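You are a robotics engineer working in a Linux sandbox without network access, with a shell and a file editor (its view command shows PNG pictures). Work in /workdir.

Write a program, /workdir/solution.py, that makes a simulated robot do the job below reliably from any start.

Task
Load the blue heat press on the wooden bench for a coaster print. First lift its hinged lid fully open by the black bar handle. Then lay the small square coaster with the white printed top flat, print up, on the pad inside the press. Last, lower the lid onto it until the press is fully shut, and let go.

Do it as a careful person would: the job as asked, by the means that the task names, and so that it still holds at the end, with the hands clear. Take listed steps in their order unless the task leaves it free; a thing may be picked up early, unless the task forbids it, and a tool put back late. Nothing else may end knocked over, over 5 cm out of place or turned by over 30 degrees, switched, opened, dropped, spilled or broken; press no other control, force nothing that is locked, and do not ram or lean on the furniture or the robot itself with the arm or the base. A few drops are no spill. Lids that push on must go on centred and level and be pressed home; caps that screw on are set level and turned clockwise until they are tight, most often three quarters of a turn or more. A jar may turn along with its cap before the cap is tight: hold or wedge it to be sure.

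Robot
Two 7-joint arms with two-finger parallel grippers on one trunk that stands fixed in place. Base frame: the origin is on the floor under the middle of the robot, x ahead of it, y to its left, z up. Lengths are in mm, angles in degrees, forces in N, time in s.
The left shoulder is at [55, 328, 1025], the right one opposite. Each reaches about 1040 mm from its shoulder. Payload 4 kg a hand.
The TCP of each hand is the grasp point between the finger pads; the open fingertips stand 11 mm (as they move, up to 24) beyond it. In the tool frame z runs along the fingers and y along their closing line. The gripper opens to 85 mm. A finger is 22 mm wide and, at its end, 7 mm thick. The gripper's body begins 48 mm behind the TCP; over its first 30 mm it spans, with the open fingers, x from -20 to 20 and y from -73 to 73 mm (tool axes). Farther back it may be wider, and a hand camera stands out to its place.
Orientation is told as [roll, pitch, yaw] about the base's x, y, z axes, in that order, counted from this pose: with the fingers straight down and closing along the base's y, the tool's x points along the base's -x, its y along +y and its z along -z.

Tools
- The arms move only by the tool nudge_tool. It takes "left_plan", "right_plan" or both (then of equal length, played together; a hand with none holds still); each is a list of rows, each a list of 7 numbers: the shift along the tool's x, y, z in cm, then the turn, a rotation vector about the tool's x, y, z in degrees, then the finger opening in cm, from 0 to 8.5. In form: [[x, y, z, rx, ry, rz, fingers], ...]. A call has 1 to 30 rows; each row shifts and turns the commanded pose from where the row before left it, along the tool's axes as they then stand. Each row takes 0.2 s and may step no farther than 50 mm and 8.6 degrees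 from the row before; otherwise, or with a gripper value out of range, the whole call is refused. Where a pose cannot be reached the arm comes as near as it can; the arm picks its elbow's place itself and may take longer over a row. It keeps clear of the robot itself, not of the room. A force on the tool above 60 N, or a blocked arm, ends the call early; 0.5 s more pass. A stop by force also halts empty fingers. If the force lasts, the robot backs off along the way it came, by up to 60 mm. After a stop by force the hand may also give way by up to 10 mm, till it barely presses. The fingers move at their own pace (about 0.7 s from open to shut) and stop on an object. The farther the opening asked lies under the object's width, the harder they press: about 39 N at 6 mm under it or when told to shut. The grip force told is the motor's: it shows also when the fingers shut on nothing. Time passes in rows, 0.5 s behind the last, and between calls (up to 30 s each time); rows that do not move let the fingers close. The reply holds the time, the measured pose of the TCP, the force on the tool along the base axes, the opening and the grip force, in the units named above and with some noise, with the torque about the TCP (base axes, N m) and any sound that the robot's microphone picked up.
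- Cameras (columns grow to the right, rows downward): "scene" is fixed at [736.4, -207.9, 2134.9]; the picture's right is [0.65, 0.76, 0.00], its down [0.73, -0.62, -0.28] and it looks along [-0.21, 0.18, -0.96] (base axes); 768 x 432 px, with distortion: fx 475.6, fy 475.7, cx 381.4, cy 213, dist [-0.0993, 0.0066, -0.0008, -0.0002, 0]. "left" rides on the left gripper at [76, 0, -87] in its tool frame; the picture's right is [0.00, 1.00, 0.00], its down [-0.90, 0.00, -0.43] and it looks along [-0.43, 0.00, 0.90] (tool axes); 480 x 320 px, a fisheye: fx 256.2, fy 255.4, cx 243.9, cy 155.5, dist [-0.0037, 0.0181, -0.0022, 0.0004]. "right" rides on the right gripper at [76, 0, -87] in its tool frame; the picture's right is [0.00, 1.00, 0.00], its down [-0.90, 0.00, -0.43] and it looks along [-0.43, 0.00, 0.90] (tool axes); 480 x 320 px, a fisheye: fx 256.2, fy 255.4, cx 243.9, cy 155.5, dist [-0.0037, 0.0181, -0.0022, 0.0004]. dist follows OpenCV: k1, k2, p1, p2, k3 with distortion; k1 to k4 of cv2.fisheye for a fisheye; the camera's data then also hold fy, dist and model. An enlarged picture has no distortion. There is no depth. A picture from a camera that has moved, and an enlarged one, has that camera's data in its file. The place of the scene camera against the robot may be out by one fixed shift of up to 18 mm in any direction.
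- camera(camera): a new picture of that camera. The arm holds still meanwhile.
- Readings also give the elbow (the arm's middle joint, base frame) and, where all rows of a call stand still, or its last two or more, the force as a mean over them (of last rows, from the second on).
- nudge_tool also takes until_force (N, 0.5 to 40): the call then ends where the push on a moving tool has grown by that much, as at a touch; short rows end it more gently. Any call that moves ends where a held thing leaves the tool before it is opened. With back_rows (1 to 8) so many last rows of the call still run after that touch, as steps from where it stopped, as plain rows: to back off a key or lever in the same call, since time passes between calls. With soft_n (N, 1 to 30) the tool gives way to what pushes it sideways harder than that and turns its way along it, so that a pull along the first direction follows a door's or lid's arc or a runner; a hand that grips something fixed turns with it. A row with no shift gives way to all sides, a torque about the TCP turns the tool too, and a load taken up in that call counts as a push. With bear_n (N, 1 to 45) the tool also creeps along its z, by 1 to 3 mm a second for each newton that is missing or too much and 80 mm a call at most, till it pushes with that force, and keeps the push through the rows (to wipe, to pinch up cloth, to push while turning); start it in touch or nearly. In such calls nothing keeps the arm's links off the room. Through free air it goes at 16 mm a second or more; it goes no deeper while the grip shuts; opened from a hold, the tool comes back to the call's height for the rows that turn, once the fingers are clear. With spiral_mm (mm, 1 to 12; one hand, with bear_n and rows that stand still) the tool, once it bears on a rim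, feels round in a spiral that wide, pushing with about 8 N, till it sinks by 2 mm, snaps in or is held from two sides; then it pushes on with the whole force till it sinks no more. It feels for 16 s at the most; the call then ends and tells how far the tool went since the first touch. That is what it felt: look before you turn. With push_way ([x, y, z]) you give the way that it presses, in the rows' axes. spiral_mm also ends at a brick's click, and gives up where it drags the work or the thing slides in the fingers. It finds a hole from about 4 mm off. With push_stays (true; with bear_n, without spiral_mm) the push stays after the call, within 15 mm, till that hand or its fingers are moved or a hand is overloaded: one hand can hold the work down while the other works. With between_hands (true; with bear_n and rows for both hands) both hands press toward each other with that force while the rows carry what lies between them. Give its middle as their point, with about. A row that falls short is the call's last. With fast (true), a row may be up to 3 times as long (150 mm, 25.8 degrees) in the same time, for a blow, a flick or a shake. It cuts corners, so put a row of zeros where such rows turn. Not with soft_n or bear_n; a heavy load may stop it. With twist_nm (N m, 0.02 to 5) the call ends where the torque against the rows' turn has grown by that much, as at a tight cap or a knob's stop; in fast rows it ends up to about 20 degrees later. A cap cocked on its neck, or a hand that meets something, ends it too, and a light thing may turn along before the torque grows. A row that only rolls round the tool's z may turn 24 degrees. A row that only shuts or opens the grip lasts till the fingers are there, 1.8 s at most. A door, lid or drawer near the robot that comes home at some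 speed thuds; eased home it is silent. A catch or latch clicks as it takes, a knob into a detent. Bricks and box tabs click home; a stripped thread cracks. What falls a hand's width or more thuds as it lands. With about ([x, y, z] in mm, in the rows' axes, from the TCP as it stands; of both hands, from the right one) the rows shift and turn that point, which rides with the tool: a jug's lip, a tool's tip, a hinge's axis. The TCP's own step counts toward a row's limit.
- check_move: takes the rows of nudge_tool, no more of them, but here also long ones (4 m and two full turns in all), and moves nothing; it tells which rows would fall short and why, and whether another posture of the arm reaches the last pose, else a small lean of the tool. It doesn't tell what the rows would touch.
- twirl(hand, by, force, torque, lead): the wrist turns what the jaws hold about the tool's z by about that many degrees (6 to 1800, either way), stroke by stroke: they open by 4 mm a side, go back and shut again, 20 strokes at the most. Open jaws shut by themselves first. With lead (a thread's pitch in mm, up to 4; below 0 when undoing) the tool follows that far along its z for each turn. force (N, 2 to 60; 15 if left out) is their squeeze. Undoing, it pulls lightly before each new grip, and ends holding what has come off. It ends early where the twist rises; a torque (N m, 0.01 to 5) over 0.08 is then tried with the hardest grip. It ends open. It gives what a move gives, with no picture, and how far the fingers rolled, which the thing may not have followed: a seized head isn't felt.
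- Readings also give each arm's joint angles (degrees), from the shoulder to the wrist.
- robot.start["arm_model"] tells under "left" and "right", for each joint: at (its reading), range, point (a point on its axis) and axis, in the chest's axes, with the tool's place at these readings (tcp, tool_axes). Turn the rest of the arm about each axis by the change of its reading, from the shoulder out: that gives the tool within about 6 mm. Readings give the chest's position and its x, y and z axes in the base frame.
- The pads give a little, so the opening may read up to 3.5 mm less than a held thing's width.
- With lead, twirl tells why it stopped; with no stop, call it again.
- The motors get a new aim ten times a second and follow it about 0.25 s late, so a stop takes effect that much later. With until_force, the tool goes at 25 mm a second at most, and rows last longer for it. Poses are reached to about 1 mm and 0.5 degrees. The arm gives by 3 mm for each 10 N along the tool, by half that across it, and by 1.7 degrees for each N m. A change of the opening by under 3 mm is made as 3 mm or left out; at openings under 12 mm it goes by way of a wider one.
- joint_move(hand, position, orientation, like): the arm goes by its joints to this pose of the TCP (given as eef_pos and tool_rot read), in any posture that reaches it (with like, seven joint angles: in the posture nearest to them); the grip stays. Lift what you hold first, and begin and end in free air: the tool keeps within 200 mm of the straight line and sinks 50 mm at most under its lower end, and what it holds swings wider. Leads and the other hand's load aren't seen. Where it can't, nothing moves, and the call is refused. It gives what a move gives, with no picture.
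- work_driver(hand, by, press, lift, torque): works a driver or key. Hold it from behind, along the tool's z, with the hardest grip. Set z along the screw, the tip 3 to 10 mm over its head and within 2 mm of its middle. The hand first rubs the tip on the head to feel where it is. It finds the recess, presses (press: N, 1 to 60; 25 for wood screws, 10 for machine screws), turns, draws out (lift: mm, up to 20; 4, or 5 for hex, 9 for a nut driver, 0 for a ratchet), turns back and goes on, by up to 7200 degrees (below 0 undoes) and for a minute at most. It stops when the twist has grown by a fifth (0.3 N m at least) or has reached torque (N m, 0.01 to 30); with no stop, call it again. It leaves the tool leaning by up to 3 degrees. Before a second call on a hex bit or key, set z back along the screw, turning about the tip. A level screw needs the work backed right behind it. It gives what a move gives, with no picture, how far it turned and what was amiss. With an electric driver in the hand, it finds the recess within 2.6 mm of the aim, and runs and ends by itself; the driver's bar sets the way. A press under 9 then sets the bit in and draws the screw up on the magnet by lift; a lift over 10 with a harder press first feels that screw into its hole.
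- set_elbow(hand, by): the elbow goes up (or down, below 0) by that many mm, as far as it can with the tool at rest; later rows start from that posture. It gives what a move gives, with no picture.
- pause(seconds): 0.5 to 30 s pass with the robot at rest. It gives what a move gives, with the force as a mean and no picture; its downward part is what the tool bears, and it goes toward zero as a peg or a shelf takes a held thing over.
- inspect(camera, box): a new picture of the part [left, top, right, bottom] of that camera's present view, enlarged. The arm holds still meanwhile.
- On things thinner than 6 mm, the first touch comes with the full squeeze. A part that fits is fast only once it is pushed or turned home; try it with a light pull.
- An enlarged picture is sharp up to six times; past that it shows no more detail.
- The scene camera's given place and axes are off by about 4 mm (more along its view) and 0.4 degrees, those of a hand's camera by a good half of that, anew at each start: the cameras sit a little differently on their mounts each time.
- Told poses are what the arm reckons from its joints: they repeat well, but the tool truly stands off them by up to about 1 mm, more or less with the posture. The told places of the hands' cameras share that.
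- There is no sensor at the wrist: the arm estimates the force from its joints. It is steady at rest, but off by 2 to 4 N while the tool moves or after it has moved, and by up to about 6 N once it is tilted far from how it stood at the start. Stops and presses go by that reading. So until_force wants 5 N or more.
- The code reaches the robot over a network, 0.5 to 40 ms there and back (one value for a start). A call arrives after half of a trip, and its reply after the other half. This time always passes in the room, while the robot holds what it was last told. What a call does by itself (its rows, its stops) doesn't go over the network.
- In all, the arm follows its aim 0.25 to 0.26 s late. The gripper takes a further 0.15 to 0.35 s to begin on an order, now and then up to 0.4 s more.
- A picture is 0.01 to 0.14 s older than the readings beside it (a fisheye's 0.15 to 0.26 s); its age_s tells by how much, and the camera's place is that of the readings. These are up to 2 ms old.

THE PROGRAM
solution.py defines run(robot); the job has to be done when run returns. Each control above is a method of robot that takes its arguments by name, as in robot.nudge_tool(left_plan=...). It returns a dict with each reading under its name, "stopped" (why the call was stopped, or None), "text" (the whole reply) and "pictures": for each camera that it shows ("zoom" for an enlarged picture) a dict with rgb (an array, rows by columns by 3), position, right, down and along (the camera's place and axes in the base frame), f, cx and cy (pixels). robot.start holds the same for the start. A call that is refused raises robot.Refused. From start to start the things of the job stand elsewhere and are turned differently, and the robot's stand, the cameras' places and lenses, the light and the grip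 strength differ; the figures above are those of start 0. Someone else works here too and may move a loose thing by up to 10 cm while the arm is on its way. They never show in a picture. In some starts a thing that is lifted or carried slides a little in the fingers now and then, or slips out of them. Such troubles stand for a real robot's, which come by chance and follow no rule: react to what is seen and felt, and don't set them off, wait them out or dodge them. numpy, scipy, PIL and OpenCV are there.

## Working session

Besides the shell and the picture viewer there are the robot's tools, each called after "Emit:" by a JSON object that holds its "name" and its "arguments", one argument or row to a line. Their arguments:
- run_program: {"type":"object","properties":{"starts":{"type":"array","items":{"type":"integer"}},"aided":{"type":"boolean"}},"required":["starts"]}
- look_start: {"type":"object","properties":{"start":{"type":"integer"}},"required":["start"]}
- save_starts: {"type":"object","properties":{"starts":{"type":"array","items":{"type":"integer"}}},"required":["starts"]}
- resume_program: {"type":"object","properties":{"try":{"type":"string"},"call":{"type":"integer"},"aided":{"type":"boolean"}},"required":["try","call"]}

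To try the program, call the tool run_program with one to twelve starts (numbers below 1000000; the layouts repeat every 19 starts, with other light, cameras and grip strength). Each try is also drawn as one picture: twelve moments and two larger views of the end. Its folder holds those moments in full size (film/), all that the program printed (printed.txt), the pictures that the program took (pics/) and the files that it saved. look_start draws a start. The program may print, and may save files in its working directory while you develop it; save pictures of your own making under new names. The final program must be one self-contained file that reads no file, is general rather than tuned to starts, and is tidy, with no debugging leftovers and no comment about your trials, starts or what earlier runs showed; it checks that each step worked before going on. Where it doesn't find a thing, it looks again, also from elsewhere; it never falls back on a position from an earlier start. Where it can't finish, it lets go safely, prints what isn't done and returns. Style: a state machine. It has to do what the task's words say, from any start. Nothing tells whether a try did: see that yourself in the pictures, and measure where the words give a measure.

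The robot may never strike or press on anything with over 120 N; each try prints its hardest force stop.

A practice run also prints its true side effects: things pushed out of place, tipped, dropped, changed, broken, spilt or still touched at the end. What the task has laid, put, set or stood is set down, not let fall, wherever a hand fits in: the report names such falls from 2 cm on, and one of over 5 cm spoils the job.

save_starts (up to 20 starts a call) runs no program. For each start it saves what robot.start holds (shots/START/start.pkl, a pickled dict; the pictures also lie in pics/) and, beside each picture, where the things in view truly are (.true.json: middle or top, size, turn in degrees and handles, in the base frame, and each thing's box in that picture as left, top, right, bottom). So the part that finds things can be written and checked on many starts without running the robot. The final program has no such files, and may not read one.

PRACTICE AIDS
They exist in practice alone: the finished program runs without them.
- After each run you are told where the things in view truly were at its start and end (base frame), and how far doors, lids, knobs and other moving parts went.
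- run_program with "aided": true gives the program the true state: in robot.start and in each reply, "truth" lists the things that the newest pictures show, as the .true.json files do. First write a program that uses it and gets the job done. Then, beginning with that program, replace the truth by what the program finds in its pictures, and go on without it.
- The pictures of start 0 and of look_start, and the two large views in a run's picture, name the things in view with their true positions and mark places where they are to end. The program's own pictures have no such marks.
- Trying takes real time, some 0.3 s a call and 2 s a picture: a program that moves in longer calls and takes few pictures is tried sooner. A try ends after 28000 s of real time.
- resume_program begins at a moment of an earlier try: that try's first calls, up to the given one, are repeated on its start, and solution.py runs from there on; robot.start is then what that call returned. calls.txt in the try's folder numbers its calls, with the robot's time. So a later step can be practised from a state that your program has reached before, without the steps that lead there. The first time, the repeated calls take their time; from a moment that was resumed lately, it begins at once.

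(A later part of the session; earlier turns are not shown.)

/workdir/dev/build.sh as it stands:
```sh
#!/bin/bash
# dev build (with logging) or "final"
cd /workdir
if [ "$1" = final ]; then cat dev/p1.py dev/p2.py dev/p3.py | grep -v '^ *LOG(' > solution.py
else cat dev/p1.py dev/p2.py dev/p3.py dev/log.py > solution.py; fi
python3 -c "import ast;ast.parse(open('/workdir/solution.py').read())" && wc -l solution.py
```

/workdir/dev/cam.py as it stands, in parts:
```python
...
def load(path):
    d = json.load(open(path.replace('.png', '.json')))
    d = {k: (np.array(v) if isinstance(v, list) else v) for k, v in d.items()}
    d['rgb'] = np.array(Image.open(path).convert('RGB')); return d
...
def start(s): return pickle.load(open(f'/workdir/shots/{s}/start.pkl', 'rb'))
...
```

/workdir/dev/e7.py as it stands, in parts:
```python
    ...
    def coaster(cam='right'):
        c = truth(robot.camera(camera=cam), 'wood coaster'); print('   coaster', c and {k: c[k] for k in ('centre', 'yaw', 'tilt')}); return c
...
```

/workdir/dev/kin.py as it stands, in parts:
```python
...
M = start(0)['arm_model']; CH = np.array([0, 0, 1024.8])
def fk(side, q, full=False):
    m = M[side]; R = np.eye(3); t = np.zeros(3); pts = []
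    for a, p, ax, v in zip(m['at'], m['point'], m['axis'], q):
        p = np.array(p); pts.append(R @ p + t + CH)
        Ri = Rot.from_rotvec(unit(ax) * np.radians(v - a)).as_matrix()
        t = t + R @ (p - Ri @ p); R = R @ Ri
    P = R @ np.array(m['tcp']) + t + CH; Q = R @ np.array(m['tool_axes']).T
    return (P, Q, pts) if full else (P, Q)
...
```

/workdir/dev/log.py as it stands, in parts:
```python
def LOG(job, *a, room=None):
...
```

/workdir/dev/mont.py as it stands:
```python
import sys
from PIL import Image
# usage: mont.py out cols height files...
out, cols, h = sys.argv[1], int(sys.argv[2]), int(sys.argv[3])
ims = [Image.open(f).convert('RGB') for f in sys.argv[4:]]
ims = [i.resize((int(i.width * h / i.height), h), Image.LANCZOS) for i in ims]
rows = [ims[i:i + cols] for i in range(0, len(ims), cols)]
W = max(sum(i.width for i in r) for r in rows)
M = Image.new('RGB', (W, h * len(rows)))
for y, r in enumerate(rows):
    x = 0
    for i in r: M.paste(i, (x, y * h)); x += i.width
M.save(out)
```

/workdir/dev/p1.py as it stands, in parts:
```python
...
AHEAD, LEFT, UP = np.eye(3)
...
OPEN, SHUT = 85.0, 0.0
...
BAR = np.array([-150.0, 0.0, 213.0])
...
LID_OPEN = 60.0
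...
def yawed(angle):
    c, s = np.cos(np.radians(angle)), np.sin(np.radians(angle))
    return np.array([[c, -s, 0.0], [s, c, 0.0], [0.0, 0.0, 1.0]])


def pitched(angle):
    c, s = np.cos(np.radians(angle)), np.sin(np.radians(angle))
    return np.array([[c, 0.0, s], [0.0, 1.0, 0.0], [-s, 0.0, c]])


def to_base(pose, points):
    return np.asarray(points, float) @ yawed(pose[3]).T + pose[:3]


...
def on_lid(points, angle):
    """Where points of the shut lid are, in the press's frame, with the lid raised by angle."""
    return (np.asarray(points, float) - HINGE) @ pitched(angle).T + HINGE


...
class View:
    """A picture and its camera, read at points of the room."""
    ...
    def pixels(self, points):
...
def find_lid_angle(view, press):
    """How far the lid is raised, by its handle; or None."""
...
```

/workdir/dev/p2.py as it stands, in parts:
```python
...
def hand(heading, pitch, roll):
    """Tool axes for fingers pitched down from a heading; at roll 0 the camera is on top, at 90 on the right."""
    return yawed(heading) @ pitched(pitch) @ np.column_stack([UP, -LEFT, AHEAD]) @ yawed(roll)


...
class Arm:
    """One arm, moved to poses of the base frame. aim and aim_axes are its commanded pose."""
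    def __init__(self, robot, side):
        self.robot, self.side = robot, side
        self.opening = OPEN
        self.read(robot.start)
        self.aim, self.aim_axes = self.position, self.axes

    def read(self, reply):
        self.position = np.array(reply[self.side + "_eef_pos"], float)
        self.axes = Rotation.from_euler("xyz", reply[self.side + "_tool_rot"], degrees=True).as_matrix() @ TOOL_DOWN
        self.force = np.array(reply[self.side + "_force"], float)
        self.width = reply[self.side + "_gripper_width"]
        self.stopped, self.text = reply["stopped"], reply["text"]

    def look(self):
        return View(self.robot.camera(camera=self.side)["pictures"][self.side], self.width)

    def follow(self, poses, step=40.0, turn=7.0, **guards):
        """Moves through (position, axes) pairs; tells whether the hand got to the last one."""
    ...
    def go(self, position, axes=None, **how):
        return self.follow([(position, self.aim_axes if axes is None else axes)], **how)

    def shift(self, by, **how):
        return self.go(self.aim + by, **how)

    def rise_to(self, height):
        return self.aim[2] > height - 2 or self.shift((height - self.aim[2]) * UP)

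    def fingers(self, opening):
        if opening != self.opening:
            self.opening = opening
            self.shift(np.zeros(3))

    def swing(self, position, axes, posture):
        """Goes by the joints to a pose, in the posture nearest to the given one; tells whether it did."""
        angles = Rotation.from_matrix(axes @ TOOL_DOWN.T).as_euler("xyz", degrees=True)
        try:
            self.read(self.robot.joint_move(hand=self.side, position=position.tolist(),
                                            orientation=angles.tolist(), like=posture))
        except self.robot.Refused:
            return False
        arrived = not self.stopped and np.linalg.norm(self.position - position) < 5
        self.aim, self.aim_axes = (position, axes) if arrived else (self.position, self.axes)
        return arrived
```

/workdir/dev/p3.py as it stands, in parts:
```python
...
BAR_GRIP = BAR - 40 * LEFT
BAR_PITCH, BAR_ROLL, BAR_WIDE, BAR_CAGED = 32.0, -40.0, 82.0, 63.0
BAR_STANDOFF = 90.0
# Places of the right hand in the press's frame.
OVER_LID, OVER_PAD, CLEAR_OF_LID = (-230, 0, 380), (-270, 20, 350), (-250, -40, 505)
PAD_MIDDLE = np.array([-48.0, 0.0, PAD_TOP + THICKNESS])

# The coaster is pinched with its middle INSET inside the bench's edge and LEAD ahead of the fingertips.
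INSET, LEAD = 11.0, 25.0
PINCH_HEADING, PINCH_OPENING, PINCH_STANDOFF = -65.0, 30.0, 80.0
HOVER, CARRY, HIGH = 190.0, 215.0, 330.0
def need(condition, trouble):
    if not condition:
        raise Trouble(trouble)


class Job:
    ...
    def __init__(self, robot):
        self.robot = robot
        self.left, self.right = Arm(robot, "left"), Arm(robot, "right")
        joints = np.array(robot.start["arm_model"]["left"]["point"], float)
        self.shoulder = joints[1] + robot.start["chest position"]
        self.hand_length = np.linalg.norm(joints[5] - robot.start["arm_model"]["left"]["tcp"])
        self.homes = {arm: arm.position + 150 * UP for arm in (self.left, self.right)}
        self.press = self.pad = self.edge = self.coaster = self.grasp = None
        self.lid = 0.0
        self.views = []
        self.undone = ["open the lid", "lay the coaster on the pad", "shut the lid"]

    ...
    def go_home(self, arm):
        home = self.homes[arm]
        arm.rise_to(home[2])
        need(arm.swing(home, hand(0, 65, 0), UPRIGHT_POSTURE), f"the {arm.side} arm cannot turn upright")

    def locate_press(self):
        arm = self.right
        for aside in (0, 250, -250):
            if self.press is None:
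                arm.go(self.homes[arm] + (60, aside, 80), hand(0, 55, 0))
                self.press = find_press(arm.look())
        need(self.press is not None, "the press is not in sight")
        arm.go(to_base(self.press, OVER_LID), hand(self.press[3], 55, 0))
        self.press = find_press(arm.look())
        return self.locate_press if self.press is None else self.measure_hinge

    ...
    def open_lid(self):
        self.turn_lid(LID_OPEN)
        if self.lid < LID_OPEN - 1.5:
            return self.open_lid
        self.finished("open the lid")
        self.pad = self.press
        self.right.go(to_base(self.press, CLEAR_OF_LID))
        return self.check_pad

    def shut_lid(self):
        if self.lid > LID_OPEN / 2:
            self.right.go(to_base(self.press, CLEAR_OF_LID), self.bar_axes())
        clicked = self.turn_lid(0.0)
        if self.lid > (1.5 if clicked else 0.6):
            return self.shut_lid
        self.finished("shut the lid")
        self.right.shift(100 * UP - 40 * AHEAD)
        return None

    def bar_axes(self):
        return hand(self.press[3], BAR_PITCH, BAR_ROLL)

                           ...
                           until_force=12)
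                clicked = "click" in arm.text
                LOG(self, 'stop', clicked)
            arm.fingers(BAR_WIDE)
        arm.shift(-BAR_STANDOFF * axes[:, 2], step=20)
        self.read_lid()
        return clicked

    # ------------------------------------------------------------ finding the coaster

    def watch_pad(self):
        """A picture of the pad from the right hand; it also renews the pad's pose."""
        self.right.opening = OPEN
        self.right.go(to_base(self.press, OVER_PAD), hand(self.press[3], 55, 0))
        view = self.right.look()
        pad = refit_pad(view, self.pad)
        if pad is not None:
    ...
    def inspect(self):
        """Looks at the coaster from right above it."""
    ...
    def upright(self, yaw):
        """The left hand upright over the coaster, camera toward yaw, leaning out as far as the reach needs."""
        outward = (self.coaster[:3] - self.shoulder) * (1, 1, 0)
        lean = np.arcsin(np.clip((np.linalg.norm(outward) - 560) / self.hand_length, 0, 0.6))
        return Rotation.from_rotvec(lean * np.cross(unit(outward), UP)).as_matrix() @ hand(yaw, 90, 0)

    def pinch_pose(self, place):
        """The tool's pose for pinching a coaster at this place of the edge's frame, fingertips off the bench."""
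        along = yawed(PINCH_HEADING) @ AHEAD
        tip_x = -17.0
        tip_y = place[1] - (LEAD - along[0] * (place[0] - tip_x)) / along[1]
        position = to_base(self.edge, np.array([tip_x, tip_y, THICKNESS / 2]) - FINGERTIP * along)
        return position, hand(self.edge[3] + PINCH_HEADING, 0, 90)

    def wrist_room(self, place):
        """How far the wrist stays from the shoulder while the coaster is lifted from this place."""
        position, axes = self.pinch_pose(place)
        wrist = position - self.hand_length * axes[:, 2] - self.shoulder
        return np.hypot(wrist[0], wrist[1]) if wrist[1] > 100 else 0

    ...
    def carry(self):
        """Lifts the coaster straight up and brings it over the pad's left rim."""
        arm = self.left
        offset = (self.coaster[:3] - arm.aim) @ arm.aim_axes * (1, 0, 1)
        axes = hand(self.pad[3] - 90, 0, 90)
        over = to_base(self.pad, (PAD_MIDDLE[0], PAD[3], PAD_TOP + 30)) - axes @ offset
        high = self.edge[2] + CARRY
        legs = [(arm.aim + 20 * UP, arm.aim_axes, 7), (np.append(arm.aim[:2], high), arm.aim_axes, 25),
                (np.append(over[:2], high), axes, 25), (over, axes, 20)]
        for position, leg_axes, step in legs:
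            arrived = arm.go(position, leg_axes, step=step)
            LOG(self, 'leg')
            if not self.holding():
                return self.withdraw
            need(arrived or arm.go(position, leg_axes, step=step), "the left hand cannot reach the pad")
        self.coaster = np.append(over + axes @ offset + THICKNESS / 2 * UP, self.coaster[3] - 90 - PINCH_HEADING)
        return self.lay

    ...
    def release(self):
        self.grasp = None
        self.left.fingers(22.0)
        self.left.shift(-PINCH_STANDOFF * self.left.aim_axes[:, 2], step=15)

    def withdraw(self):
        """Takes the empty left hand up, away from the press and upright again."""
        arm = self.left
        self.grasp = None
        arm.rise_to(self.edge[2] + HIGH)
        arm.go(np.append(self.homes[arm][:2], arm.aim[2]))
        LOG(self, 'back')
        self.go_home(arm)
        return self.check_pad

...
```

```bash
cd /workdir; cat dev/e10.py; ls runs/014_start0 runs/014_start0/pics | head -40; cat runs/014_start0/printed.txt | head -40; tail -45 runs/013_start0/log.txt | cut -c1-200; cat dev/clear.py; cat dev/kin.py
```

```text
def run(robot):
    R = Arm(robot, 'right')
    p0, A = R.position, hand(0, 32, -40)
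    print(p0)
    def q(tag):
        r = robot.pause(seconds=0.5); F = np.array(r['right_force']); M = np.array(r['right_moment'])
        print(tag, R.position.round(1), 'Ftool', ((F - F0) @ A).round(1), 'Mtool', ((M - M0) @ A).round(2), R.stopped and R.stopped[:20])
    r = robot.pause(seconds=0.5); F0 = np.array(r['right_force']); M0 = np.array(r['right_moment'])
    n = np.cross(A[:, 2], LEFT)
    for w, d in ((82, 0), (78, 0), (74, 0), (82, 4), (82, -4), (85, 4)):
        R.opening = w
        R.go(p0 + 40 * A[:, 2] + d * n, A)
        R.shift(50 * A[:, 2], step=2.5, until_force=12); q((w, d))
        if R.stopped: R.shift(3 * A[:, 2]); q('  more')
        R.go(p0 + 30 * A[:, 2] + d * n, A)
runs/014_start0:
calls.txt
film
film.png
printed.txt
solution.py
[ 737.2 -238.5 1400.2]
(82, 0) [ 787.7 -238.7 1371.2] Ftool [ 1.2  2.3 -4. ] Mtool [ 0.05 -0.14  0.33] stopped in row 13 (r
  more [ 787.5 -238.6 1370.8] Ftool [-0.2  3.  -7.4] Mtool [ 0.36 -0.14  0.09] None
(78, 0) [ 785.  -238.4 1371.5] Ftool [ 0.9  0.1 -3.2] Mtool [-0.12 -0.2   0.01] stopped in row 11 (r
  more [ 786.  -238.5 1371.8] Ftool [ 0.2  0.3 -6.1] Mtool [ 0.11 -0.21 -0.01] None
(74, 0) [ 786.7 -239.4 1372.5] Ftool [ 1.6  0.7 -3.8] Mtool [-0.01 -0.4   0.12] stopped in row 12 (r
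  more [ 787.9 -239.1 1372.8] Ftool [ 1.5  0.6 -6.5] Mtool [-0.01 -0.42 -0.12] None
(82, 4) [ 791.  -238.5 1373.6] Ftool [-0.3  1.6 -2.9] Mtool [-0.08  0.18  0.19] stopped in row 12 (r
  more [ 791.  -238.6 1373.8] Ftool [-1.5  0.9 -5.3] Mtool [0.19 0.11 0.15] None
(82, -4) [ 781.7 -238.2 1368.7] Ftool [ 3.2  3.4 -3.4] Mtool [ 0.03 -0.18  0.28] stopped in row 11 (r
  more [ 781.4 -238.4 1369. ] Ftool [ 0.5  2.8 -6.8] Mtool [ 0.19 -0.14  0.13] None
(85, 4) [ 788.7 -238.3 1371.8] Ftool [ 2.9  1.7 -4.1] Mtool [ 0.04 -0.4   0.25] stopped in row 12 (r
  more [ 788.2 -238.2 1372.2] Ftool [ 2.1  0.2 -7.7] Mtool [ 0.22 -0.47  0.13] None
lay | t106 l p[688 11 1022] F[0 0 -2] w4.8 q[-16 71 -42 63 -57 66 -149] 
pad [751.9 -196.2 899.3 0.0] | t106 r p[482 -177 1245] F[-1 2 0] w85.2 q[-58 -10 -72 82 0 67 -17] 
in hand [704.9 -36.2 1023.8 45.0] | t106 r p[482 -177 1245] F[-1 2 0] w85.2 q[-58 -10 -72 82 0 67 -17] 
down 23.2 | t110 l p[686 -7 994] F[-1 -1 0] w4.8 q[-15 73 -42 63 -58 65 -146] 
withdraw | t113 l p[686 72 994] F[0 -1 -2] w22.0 q[-21 73 -40 63 -56 72 -147] 
back | t117 l p[373 335 1230] F[-2 0 -1] w22.0 q[-76 34 -48 97 -53 107 -150] 
check_pad | t127 l p[373 336 1280] F[0 2 0] w22.0 q[-9 -14 -4 80 -3 89 4] 
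pad [752.1 -196.2 899.3 -0.2] | t128 r p[482 -177 1245] F[0 1 0] w85.2 q[-58 -10 -72 82 0 67 -17] 
on pad [702.7 -54.9 996.3 45.4] | t128 r p[482 -177 1245] F[0 1 0] w85.2 q[-58 -10 -72 82 0 67 -17] 
centre | t128 r p[482 -177 1245] F[0 1 0] w85.2 q[-58 -10 -72 82 0 67 -17] 
     ! t135 stopped in row 12 (right hand): the force on the tool changed by as much as was asked; the commanded pose now lies on the row's line, as far along as the tool got
touch 996.1 | t136 r p[691 -71 1022] F[0 2 6] w0.0 q[-122 -43 -121 76 -36 45 -1] 
coaster [703.8 -56.1 996.3 44.3] | t136 r p[691 -71 1022] F[0 2 6] w0.0 q[-122 -43 -121 76 -36 45 -1] 
coaster [707.9 -186.9 996.3 40.3] | t140 r p[690 -209 1022] F[0 3 6] w0.0 q[-135 -34 -126 88 -40 38 19] 
coaster [704.8 -197.2 996.3 40.2] | t141 r p[687 -220 1022] F[0 4 6] w0.0 q[-135 -33 -126 90 -40 37 21] 
check_pad | t144 r p[624 -222 1121] F[-1 2 1] w0.0 q[-122 -22 -114 88 -27 48 11] 
pad [750.1 -197.5 899.3 0.1] | t146 r p[482 -179 1245] F[1 2 0] w85.2 q[-60 -12 -71 82 -4 68 -13] 
on pad [699.5 -198.6 996.3 39.4] | t146 r p[482 -179 1245] F[1 2 0] w85.2 q[-60 -12 -71 82 -4 68 -13] 
shut_lid | t146 r p[482 -179 1245] F[1 2 0] w85.2 q[-60 -12 -71 82 -4 68 -13] 
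lid 59.49 | t151 r p[738 -239 1402] F[2 2 0] w82.4 q[-7 25 -45 40 43 66 16] 
     ! t156 stopped in row 16 (right hand): the force on the tool changed by as much as was asked; the commanded pose now lies on the row's line, as far along as the tool got
lid 59.89 | t158 r p[714 -239 1419] F[0 4 0] w82.4 q[-8 22 -44 40 40 68 18] 
shut_lid | t158 r p[714 -239 1419] F[0 4 0] w82.4 q[-8 22 -44 40 40 68 18] 
lid 60.04 | t162 r p[740 -237 1400] F[2 2 -1] w82.4 q[-6 25 -44 40 43 66 16] 
     ! t166 stopped in row 15 (right hand): the force on the tool changed by as much as was asked; the commanded pose now lies on the row's line, as far along as the tool got
lid 60.11 | t168 r p[716 -237 1421] F[0 2 0] w82.4 q[-7 22 -44 40 40 68 18] 
shut_lid | t168 r p[716 -237 1421] F[0 2 0] w82.4 q[-7 22 -44 40 40 68 18] 
lid 60.25 | t172 r p[741 -238 1403] F[2 2 -1] w82.4 q[-6 25 -43 40 43 66 16] 
     ! t178 stopped in row 15 (right hand): the force on the tool changed by as much as was asked; the commanded pose now lies on the row's line, as far along as the tool got
lid 60.05 | t179 r p[717 -238 1421] F[1 3 0] w82.4 q[-6 22 -43 40 40 68 18] 
shut_lid | t179 r p[717 -238 1421] F[1 3 0] w82.4 q[-6 22 -43 40 40 68 18] 
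lid 60.3 | t184 r p[741 -238 1402] F[2 3 0] w82.4 q[-6 25 -42 40 42 66 17] 
     ! t188 stopped in row 16 (right hand): the force on the tool changed by as much as was asked; the commanded pose now lies on the row's line, as far along as the tool got
lid 60.11 | t190 r p[719 -239 1421] F[1 3 1] w82.4 q[-6 23 -42 38 39 68 19] 
shut_lid | t190 r p[719 -239 1421] F[1 3 1] w82.4 q[-6 23 -42 38 39 68 19] 
lid 60.98 | t194 r p[742 -233 1401] F[0 2 1] w82.4 q[-5 25 -43 40 43 66 16] 
     ! t199 stopped in row 14 (right hand): the force on the tool changed by as much as was asked; the commanded pose now lies on the row's line, as far along as the tool got
lid 59.93 | t201 r p[722 -237 1422] F[1 2 1] w82.4 q[-5 23 -42 38 40 69 18] 
shut_lid | t201 r p[722 -237 1422] F[1 2 1] w82.4 q[-5 23 -42 38 40 69 18] 
lid 60.42 | t204 r p[739 -238 1403] F[1 4 1] w82.4 q[-6 24 -41 40 41 65 18] 
caged | t211 r p[818 -237 1355] F[-1 4 -1] w63.6 q[-1 35 -38 32 43 62 20] 
near | t217 r p[608 -239 1128] F[0 2 -3] w63.6 q[-10 5 -30 115 79 18 -46] 
     ! t220 heard: click / stopped in row 15 (right hand): the force on the tool changed by as much as was asked; the commanded pose now lies on the row's line, as far along as the tool got
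stop True | t220 r p[603 -238 1111] F[2 4 2] w63.6 q[-9 6 -29 118 94 19 -62] stopped in row 15 (right hand): the force on the tool changed by as mu
lid 0.15 | t223 r p[526 -239 1158] F[2 4 0] w82.4 q[-4 -10 -23 121 50 18 -22] 
# least distance from the left arm's link axes to the tumbler's top, per logged line
import sys, re; sys.path.insert(0,'/workdir/dev')
import numpy as np, kin, cam
for d in sys.argv[1:]:
    s=int(d.rstrip('/').split('start')[-1]); pv=cam.things(s%19)['heat press lid']['pivot']; T=np.array([pv[0]-360,pv[1]+650])
    out=[]
    for l in open(d+'/log.txt'):
        m=re.search(r'\| t(\d+) l .* q\[(.*?)\]',l)
        if not m: continue
        P,Q,pts=kin.fk('left',np.array(m[2].split(),float),True)
        best=[]
        for a,b in ((pts[3],pts[5]),(pts[5],P-100*Q[:,2])):
            X=np.linspace(a,b,40); h=np.maximum(np.linalg.norm(X[:,:2]-T,axis=1)-36,0); v=np.maximum(X[:,2]-1030,0); best.append(np.hypot(h,v).min())
        out.append((round(min(best)),l.split()[0],m[1],'fore' if best[0]<best[1] else 'hand',pts[3].round().tolist()))
    print(d,sorted(out)[:3])
import numpy as np
from scipy.spatial.transform import Rotation as Rot
from scipy.optimize import least_squares
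from cam import start
from base import *
M = start(0)['arm_model']; CH = np.array([0, 0, 1024.8])
def fk(side, q, full=False):
    m = M[side]; R = np.eye(3); t = np.zeros(3); pts = []
    for a, p, ax, v in zip(m['at'], m['point'], m['axis'], q):
        p = np.array(p); pts.append(R @ p + t + CH)
        Ri = Rot.from_rotvec(unit(ax) * np.radians(v - a)).as_matrix()
        t = t + R @ (p - Ri @ p); R = R @ Ri
    P = R @ np.array(m['tcp']) + t + CH; Q = R @ np.array(m['tool_axes']).T
    return (P, Q, pts) if full else (P, Q)
def ik(side, P, Q, q0, w=0.02):
    lo, hi = np.array(M[side]['range']).T
    def f(q):
        p, R = fk(side, q)
        return np.r_[p - P, 5 * Rot.from_matrix(R.T @ Q).as_rotvec(degrees=True), w * (q - q0)]
    s = least_squares(f, np.clip(q0, lo + 1, hi - 1), bounds=(lo, hi), max_nfev=60)
    return s.x, np.linalg.norm(s.fun[:6])
def all_ik(side, P, Q, n=30, seed=0):
    rng = np.random.default_rng(seed); lo, hi = np.array(M[side]['range']).T; out = []
    for i in range(n):
        q, e = ik(side, np.array(P, float), Q, rng.uniform(lo, hi), 0.002)
        if e < 1: out.append((min((q - lo).min(), (hi - q).min()), q, fk(side, q, True)[2][3]))
    return sorted(out, key=lambda a: -a[0])
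def pitched(yaw, pitch):
    y, p = np.radians([yaw, pitch]); return np.array([np.cos(y) * np.cos(p), np.sin(y) * np.cos(p), -np.sin(p)])ls: cannot access 'runs/014_start0/pics': No such file or directory
```

```bash
cd /workdir; cat > dev/e11.py <<'E'

def run(robot):
    R = Arm(robot, 'right'); L = Arm(robot, 'left')
    p0, A = R.position, hand(0, 32, -40)
    R.opening = 82
    print(L.go(np.array([600., 330, 1290]), hand(-30, 20, 0)), L.go(np.array([750., 90, 1275]), hand(-80, 0, 0)), L.position)
    def shot(name):
        v = L.look(); c = v.pixels(np.array([770., -238, 1360]))
        z = robot.inspect(camera='left', box=[int(c[0] - 90), int(max(c[1] - 60, 0)), int(c[0] + 90), int(max(c[1] - 60, 0) + 120)])['pictures']['zoom']
        cv2.imwrite(name + '.png', z['rgb'][..., ::-1])
        import pickle; pickle.dump(z, open(name + '.pkl', 'wb'))
    shot('a0')
    R.go(p0 + 40 * A[:, 2], A)
    R.shift(50 * A[:, 2], step=2.5, until_force=12)
    shot('a1')
    R.go(p0 + 90 * A[:, 2], step=2.5); print(R.position, R.force)
    shot('a2')
    R.fingers(63); print(R.position, R.force)
    shot('a3')
E
cat dev/p1.py dev/p2.py dev/e11.py > solution.py
```

```text
(no output)
```

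Emit:
{"name": "resume_program", "arguments": {
  "try": "runs/013_start0",
  "call": 79
}}

```text
start 0: the program ran to its end; ended at 166 s after 14 calls; force stops 0; side effects: heat press lid is still touched; picture: runs/015_start0/film.png
truly, at the start (base frame, mm): heat press lid middle [712.0, -200.0, 1024.0], turned to -0.0 degrees (shut 0.0, open 60.0); wood coaster middle [541.0, 315.0, 902.0], turned 160.0 degrees; steel tumbler middle [560.0, 450.0, 965.0], turned 0.0 degrees; heat press power switch middle [503.0, -80.0, 948.0], turned to -20.0 degrees (shut -20.0, open 20.0); heat press middle [750.0, -200.0, 975.0], turned -90.0 degrees
truly, at the end (base frame, mm): heat press lid middle [793.0, -200.0, 1217.0], turned to 59.7 degrees (shut 0.0, open 60.0); wood coaster middle [700.0, -201.0, 995.0], turned 129.0 degrees; heat press pad top [700.0, -200.0, 992.0], turned -90.0 degrees; heat press middle [750.0, -200.0, 975.0], turned -90.0 degrees; heat press plug middle [1085.0, -450.0, 1100.0], turned -90.0 degrees; heat press power switch middle [503.0, -80.0, 948.0], turned to -20.0 degrees (shut -20.0, open 20.0)
truly, parts that move: heat press lid turns from 0 (shut) to 60 (open) degrees: -0 at the start, -0 to 60 on the way, 59.7 at the end; heat press power switch turns from -20 (shut) to 20 (open) degrees: -20 at the start, -20 to -20 on the way, -20 at the end; tumbler press power switch turns from -20 (shut) to 20 (open) degrees: -20 at the start, -20 to -20 on the way, -20 at the end
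True True [ 750.4   90.6 1273.9]
[ 796.7 -238.4 1372.1] [-21.7  -1.6  17.1]
[ 812.7 -237.5 1358.4] [ 2.3  3.1 10.4]
```

```bash
cd /workdir; python3 dev/mont.py /tmp/m.png 2 480 runs/015_start0/a0.png runs/015_start0/a1.png runs/015_start0/a2.png runs/015_start0/a3.png
```

```text
(no output)
```

View /tmp/m.png

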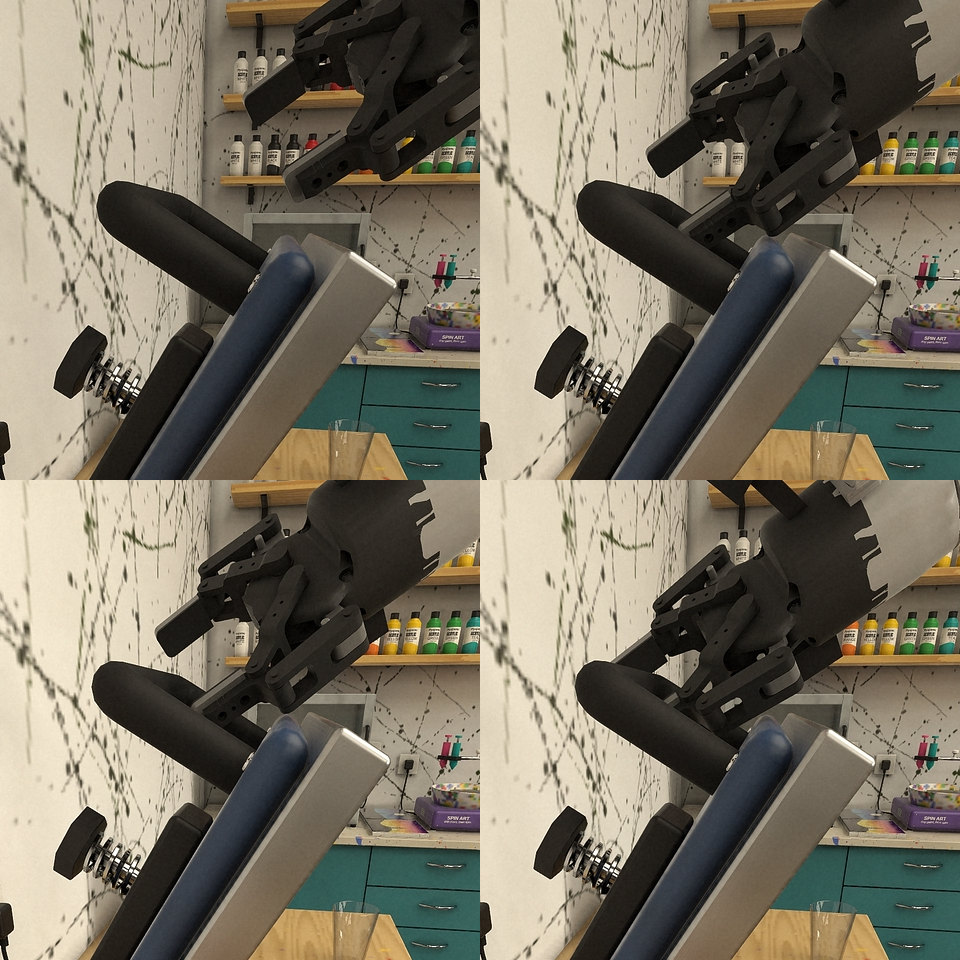

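```bash
cd /workdir; cat > /tmp/sec.py <<'E'
import pickle, numpy as np, cv2
exec(open('dev/p1.py').read())
press=np.array([750,-200,900,0.])
ims=[]
for n in ('a1','a3'):
    z=pickle.load(open(f'runs/015_start0/{n}.pkl','rb')); V=View(z); im=z['rgb'][...,::-1].copy(); print(im.shape, z['position'])
    S=1.2; im=cv2.resize(im,None,fx=S,fy=S)
    for y,col in ((152,(0,255,0)),(-8,(0,0,255))):
        sec=[(-100,y,140),(-179,y,140),(-179,y,127),(-179,y,97),(-100,y,97)]
        px=V.pixels(to_base(press,on_lid(sec,60)))*S
        cv2.polylines(im,[px.astype(np.int32)],False,col,1)
    for y,col in ((85,(0,255,0)),(-8,(0,0,255))):
        t=np.linspace(0,6.3,30); sec=np.c_[-150+12*np.cos(t),np.full(30,y),215+12*np.sin(t)]
        cv2.polylines(im,[(V.pixels(to_base(press,on_lid(sec,60)))*S).astype(np.int32)],False,col,1)
    ims.append(im)
cv2.imwrite('/tmp/m.png',np.hstack(ims))
E
python3 /tmp/sec.py
```

```text
(480, 480, 3) [ 735.5  175.  1350.7]
(480, 480, 3) [ 735.4  175.3 1350.9]
```

View /tmp/m.png

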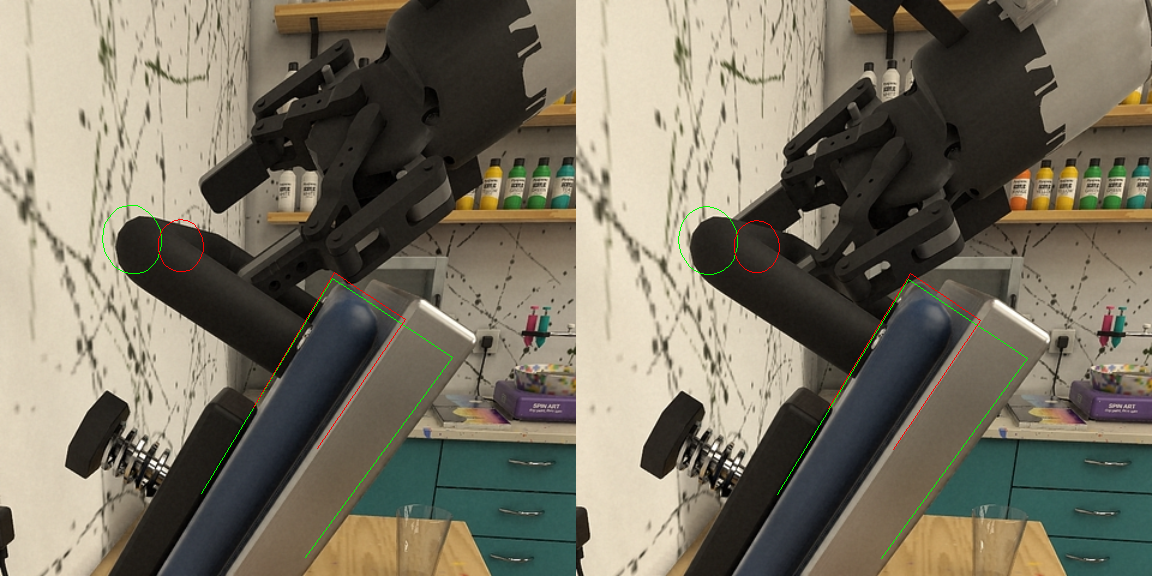

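```bash
cd /workdir/dev; cat > /tmp/r.py <<'E'
import sys; sys.path.insert(0,'/workdir/dev')
import kin, numpy as np
exec(open('p1.py').read()); exec(open('p2.py').read())
m=kin.M['right']; print(np.array(m['range'])); print(np.array(m['point']).round(0), m['tcp'])
for e in (0,10,15,20,25,32,40):
    q=np.array([-1,35,-38,e,43,62,20.]); P,Q,pts=kin.fk('right',q,True); print(e, np.linalg.norm(pts[5]-pts[1]).round(1), pts[1].round(0))
for px in (650,700,750):
  for py in (-150,-250):
    B=to_base(np.array([px,py,900,0.]),on_lid(BAR-40*LEFT,60.5))
    print(px,py,[(p,round(np.linalg.norm(B-4*hand(0,p,0)[:,2]-310*hand(0,p,0)[:,2]-pts[1]))) for p in (32,34,36,40,44,48)])
E
python3 /tmp/r.py
```

```text
[[-175.  175.]
 [-126.  126.]
 [-175.  175.]
 [   2.  145.]
 [-175.  175.]
 [-117.  117.]
 [-175.  175.]]
[[  60. -330. -128.]
 [  55. -328.    0.]
 [  76. -252.  195.]
 [ 106. -173.  388.]
 [ 284. -279.  404.]
 [ 373. -335.  414.]
 [ 374. -335.  246.]] [373.8, -335.1, 104.2]
0 735.1 [  60. -335. 1025.]
10 732.1 [  60. -335. 1025.]
15 728.5 [  60. -335. 1025.]
20 723.6 [  60. -335. 1025.]
25 717.3 [  60. -335. 1025.]
32 706.3 [  60. -335. 1025.]
40 690.6 [  60. -335. 1025.]
650 -150 [(32, 652), (34, 663), (36, 673), (40, 695), (44, 716), (48, 737)]
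650 -250 [(32, 637), (34, 648), (36, 659), (40, 681), (44, 703), (48, 724)]
700 -150 [(32, 683), (34, 694), (36, 704), (40, 726), (44, 747), (48, 769)]
700 -250 [(32, 669), (34, 680), (36, 691), (40, 713), (44, 735), (48, 756)]
750 -150 [(32, 717), (34, 727), (36, 738), (40, 759), (44, 781), (48, 802)]
750 -250 [(32, 703), (34, 714), (36, 725), (40, 746), (44, 768), (48, 790)]
```

```bash
cd /workdir; python3 - <<'E'
import re
p=open('dev/p2.py').read()
p=p.replace('''    def swing(self''','''    def raise_elbow(self):
        self.read(self.robot.set_elbow(hand=self.side, by=300))

    def wrist_offset(self, position, axes):
        """Where the wrist is, from the shoulder, with the tool in this pose."""
        return position - self.hand_length * axes[:, 2] - self.shoulder

    def swing(self''')
p=p.replace('''        self.opening = OPEN
        self.read(robot.start)
        self.aim, self.aim_axes = self.position, self.axes
''','''        model = robot.start["arm_model"][side]
        self.shoulder = np.add(model["point"][1], robot.start["chest position"])
        self.hand_length = np.linalg.norm(np.subtract(model["point"][5], model["tcp"]))
        self.opening = OPEN
        self.read(robot.start)
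        self.aim, self.aim_axes = self.position, self.axes
        self.home = self.position + 150 * UP
''')
open('dev/p2.py','w').write(p)

p=open('dev/p3.py').read()
def rep(a,b):
    global p
    assert p.count(a)==1,(p.count(a),a)
    p=p.replace(a,b)
rep('''        joints = np.array(robot.start["arm_model"]["left"]["point"], float)
        self.shoulder = joints[1] + robot.start["chest position"]
        self.hand_length = np.linalg.norm(joints[5] - robot.start["arm_model"]["left"]["tcp"])
        self.homes = {arm: arm.position + 150 * UP for arm in (self.left, self.right)}
''','')
rep('''        home = self.homes[arm]
        arm.rise_to(home[2])
        need(arm.swing(home,''','''        arm.rise_to(arm.home[2])
        need(arm.swing(arm.home,''')
rep('self.homes[arm] + (60','arm.home + (60')
rep('self.homes[arm][:2]','arm.home[:2]')
rep('''(self.coaster[:3] - self.shoulder)''','''(self.coaster[:3] - self.left.shoulder)''')
rep('''- 560) / self.hand_length''','''- 560) / self.left.hand_length''')
rep('''        position, axes = self.pinch_pose(place)
        wrist = position - self.hand_length * axes[:, 2] - self.shoulder
''','''        wrist = self.left.wrist_offset(*self.pinch_pose(place))
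''')
rep('''BAR_PITCH, BAR_ROLL, BAR_WIDE, BAR_CAGED = 32.0, -40.0, 82.0, 63.0
BAR_STANDOFF = 90.0
''','''BAR_PITCH, BAR_ROLL, BAR_WIDE, BAR_CAGED = 32.0, -40.0, 82.0, 63.0
# The way in to the bar, as (short of it, above it): the lower knuckle has to pass over the lid's edge.
BAR_ENTRY = ((90, 12), (32, 12), (10, 3))
BAR_SEAT = (4, 1)
WRIST_REACH = 716.0
''')
rep('''            self.right.go(to_base(self.press, CLEAR_OF_LID), self.bar_axes())
        clicked''','''            self.clear_lid()
        clicked''')
rep('''        self.right.go(to_base(self.press, CLEAR_OF_LID))
''','''        self.clear_lid()
''')
a=p.index('    def bar_axes(self):'); b=p.index('    # ------------------------------------------------------------ finding the coaster')
p=p[:a]+'''    def bar_pose(self, angle, way=BAR_SEAT):
        """The tool's pose at the bar. The hand steepens as the lid rises, as far as the reach allows."""
        top = to_base(self.press, on_lid(BAR_GRIP, LID_OPEN))
        for steepest in range(44, 24, -1):
            if np.linalg.norm(self.right.wrist_offset(top, hand(self.press[3], steepest, 0))) < WRIST_REACH:
                break
        pitch = BAR_PITCH + (steepest - BAR_PITCH) * angle / LID_OPEN
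        position = on_lid(BAR_GRIP, angle) + pitched(pitch) @ (-way[0], 0, way[1])
        return to_base(self.press, position), hand(self.press[3], pitch, BAR_ROLL)

    def face_bar(self):
        self.right.opening = BAR_WIDE
        self.right.go(*self.bar_pose(self.lid, BAR_ENTRY[0]))

    def clear_lid(self):
        self.right.go(to_base(self.press, CLEAR_OF_LID), hand(self.press[3], BAR_PITCH, BAR_ROLL))

    def read_lid(self):
        """Measures the lid's angle from where the right hand is, else from higher up."""
        angle = find_lid_angle(self.right.look(), self.press)
        if angle is None:
            self.clear_lid()
            angle = find_lid_angle(self.right.look(), self.press)
        need(angle is not None, "the lid's handle is not in sight")
        self.lid = angle
        LOG(self, 'lid', round(angle, 2))

    def turn_lid(self, stop):
        """Leads the lid by its bar up to the stop at this angle and lets go; tells whether it clicked."""
        arm = self.right
        self.face_bar()
        self.read_lid()
        arm.follow([self.bar_pose(self.lid, way) for way in BAR_ENTRY[:2]], step=15)
        clicked = False
        if arm.go(*self.bar_pose(self.lid, BAR_ENTRY[2]), step=3, until_force=25):
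            LOG(self, 'entered')
            arm.opening = BAR_CAGED
            arm.go(*self.bar_pose(self.lid), step=2)
            LOG(self, 'caged')
            sense = 1 if stop > 0 else -1
            near = sense * max(sense * self.lid, sense * stop - 4)
            if arm.follow([self.bar_pose(angle) for angle in np.linspace(self.lid, near, 29)[1:]]):
                LOG(self, 'near')
                arm.follow([self.bar_pose(angle) for angle in np.linspace(near, stop + 4.5 * sense, 22)[1:]],
                           until_force=12)
                clicked = "click" in arm.text
                LOG(self, 'stop', clicked)
        self.leave_bar()
        self.read_lid()
        return clicked

    def leave_bar(self):
        arm = self.right
        ahead = arm.aim_axes[:, 2]
        above = np.cross(ahead, yawed(self.press[3]) @ LEFT)
        ways = np.subtract(BAR_ENTRY[::-1], BAR_SEAT)
        poses = [(arm.aim - short * ahead + over * above, arm.aim_axes) for short, over in ways]
        arm.opening = BAR_WIDE
        arm.follow(poses[:1], step=2)
        LOG(self, 'opened')
        arm.follow(poses[1:], step=12)

'''+p[b:]
rep('''        legs = [(arm.aim + 20 * UP, arm.aim_axes, 7), (np.append(arm.aim[:2], high), arm.aim_axes, 25),
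                (np.append(over[:2], high), axes, 25), (over, axes, 20)]
        for position, leg_axes, step in legs:
            arrived''','''        legs = [(arm.aim + 20 * UP, arm.aim_axes, 7), (np.append(arm.aim[:2], high), arm.aim_axes, 25),
                (np.append(over[:2], high), axes, 25), (over, axes, 20)]
        for position, leg_axes, step in legs:
            if position is over:
                arm.raise_elbow()
                LOG(self, 'elbow')
            arrived''')
rep('''        self.left.shift(-PINCH_STANDOFF * self.left.aim_axes[:, 2], step=15)''','''        self.left.shift(-PINCH_STANDOFF * self.left.aim_axes[:, 2], step=15)
        LOG(self, 'released')''')
rep('PINCH_STANDOFF = -65.0, 30.0, 80.0','PINCH_STANDOFF = -65.0, 30.0, 65.0')
open('dev/p3.py','w').write(p)
E
dev/build.sh
```

```text
935 solution.py
```

Emit:
{"name": "run_program", "arguments": {
  "starts": [0,4]
}}

```text
start 0: the program ran to its end; ended at 169 s after 86 calls; force stops 0; side effects: none; picture: runs/016_start0/film.png
truly, at the start (base frame, mm): heat press lid middle [712.0, -200.0, 1024.0], turned to -0.0 degrees (shut 0.0, open 60.0); wood coaster middle [541.0, 315.0, 902.0], turned 160.0 degrees; steel tumbler middle [560.0, 450.0, 965.0], turned 0.0 degrees; heat press power switch middle [503.0, -80.0, 948.0], turned to -20.0 degrees (shut -20.0, open 20.0); heat press middle [750.0, -200.0, 975.0], turned -90.0 degrees
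truly, at the end (base frame, mm): heat press lid middle [712.0, -200.0, 1025.0], turned to 0.1 degrees (shut 0.0, open 60.0); wood coaster middle [699.0, -200.0, 994.0], turned 128.0 degrees; heat press pad top [700.0, -200.0, 992.0], turned -90.0 degrees; heat press power switch middle [503.0, -80.0, 948.0], turned to -20.0 degrees (shut -20.0, open 20.0); steel tumbler middle [560.0, 450.0, 965.0], turned 0.0 degrees; heat press middle [750.0, -200.0, 975.0], turned -90.0 degrees
truly, parts that move: heat press lid turns from 0 (shut) to 60 (open) degrees: -0 at the start, -0 to 60 on the way, 0.1 at the end; heat press power switch turns from -20 (shut) to 20 (open) degrees: -20 at the start, -20 to -20 on the way, -20 at the end; tumbler press power switch turns from -20 (shut) to 20 (open) degrees: -20 at the start, -20 to -20 on the way, -20 at the end; resin cabinet top drawer slides from 0 (shut) to 380 (open) mm: 0 at the start, 0 to 0 on the way, 0 at the end
Done: the coaster lies on the pad and the press is shut.
get_ready locate_press measure_hinge open_lid check_pad survey inspect slide inspect pinch carry lay withdraw check_pad centre check_pad shut_lid

start 4: the program ran to its end; ended at 175 s after 88 calls; force stops 0; side effects: none; picture: runs/016_start4/film.png
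truly, at the start (base frame, mm): heat press lid middle [612.0, -250.0, 1024.0], turned to -0.0 degrees (shut 0.0, open 60.0); wood coaster middle [487.0, 34.0, 902.0], turned 81.0 degrees; steel tumbler middle [460.0, 400.0, 965.0], turned 0.0 degrees; heat press power switch middle [403.0, -130.0, 948.0], turned to -20.0 degrees (shut -20.0, open 20.0); heat press middle [650.0, -250.0, 975.0], turned -90.0 degrees; tumbler press power switch middle [663.0, 445.0, 959.0], turned to -20.0 degrees (shut -20.0, open 20.0); steel tumbler middle [460.0, 700.0, 965.0], turned 0.0 degrees; tumbler press middle [740.0, 532.0, 975.0], turned -90.0 degrees
truly, at the end (base frame, mm): heat press lid middle [612.0, -250.0, 1025.0], turned to 0.1 degrees (shut 0.0, open 60.0); wood coaster middle [601.0, -255.0, 994.0], turned 44.0 degrees; heat press pad top [600.0, -250.0, 992.0], turned -90.0 degrees; steel tumbler middle [460.0, 400.0, 965.0], turned 0.0 degrees; heat press power switch middle [403.0, -130.0, 948.0], turned to -20.0 degrees (shut -20.0, open 20.0); heat press middle [650.0, -250.0, 975.0], turned -90.0 degrees; tumbler press power switch middle [663.0, 445.0, 959.0], turned to -20.0 degrees (shut -20.0, open 20.0)
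truly, parts that move: heat press lid turns from 0 (shut) to 60 (open) degrees: -0 at the start, -0 to 60 on the way, 0.1 at the end; heat press power switch turns from -20 (shut) to 20 (open) degrees: -20 at the start, -20 to -20 on the way, -20 at the end; tumbler press power switch turns from -20 (shut) to 20 (open) degrees: -20 at the start, -20 to -20 on the way, -20 at the end; resin cabinet top drawer slides from 0 (shut) to 380 (open) mm: 0 at the start, 0 to 0 on the way, 0 at the end
Done: the coaster lies on the pad and the press is shut.
get_ready locate_press measure_hinge open_lid check_pad survey inspect slide inspect pinch carry lay withdraw check_pad centre check_pad shut_lid
```

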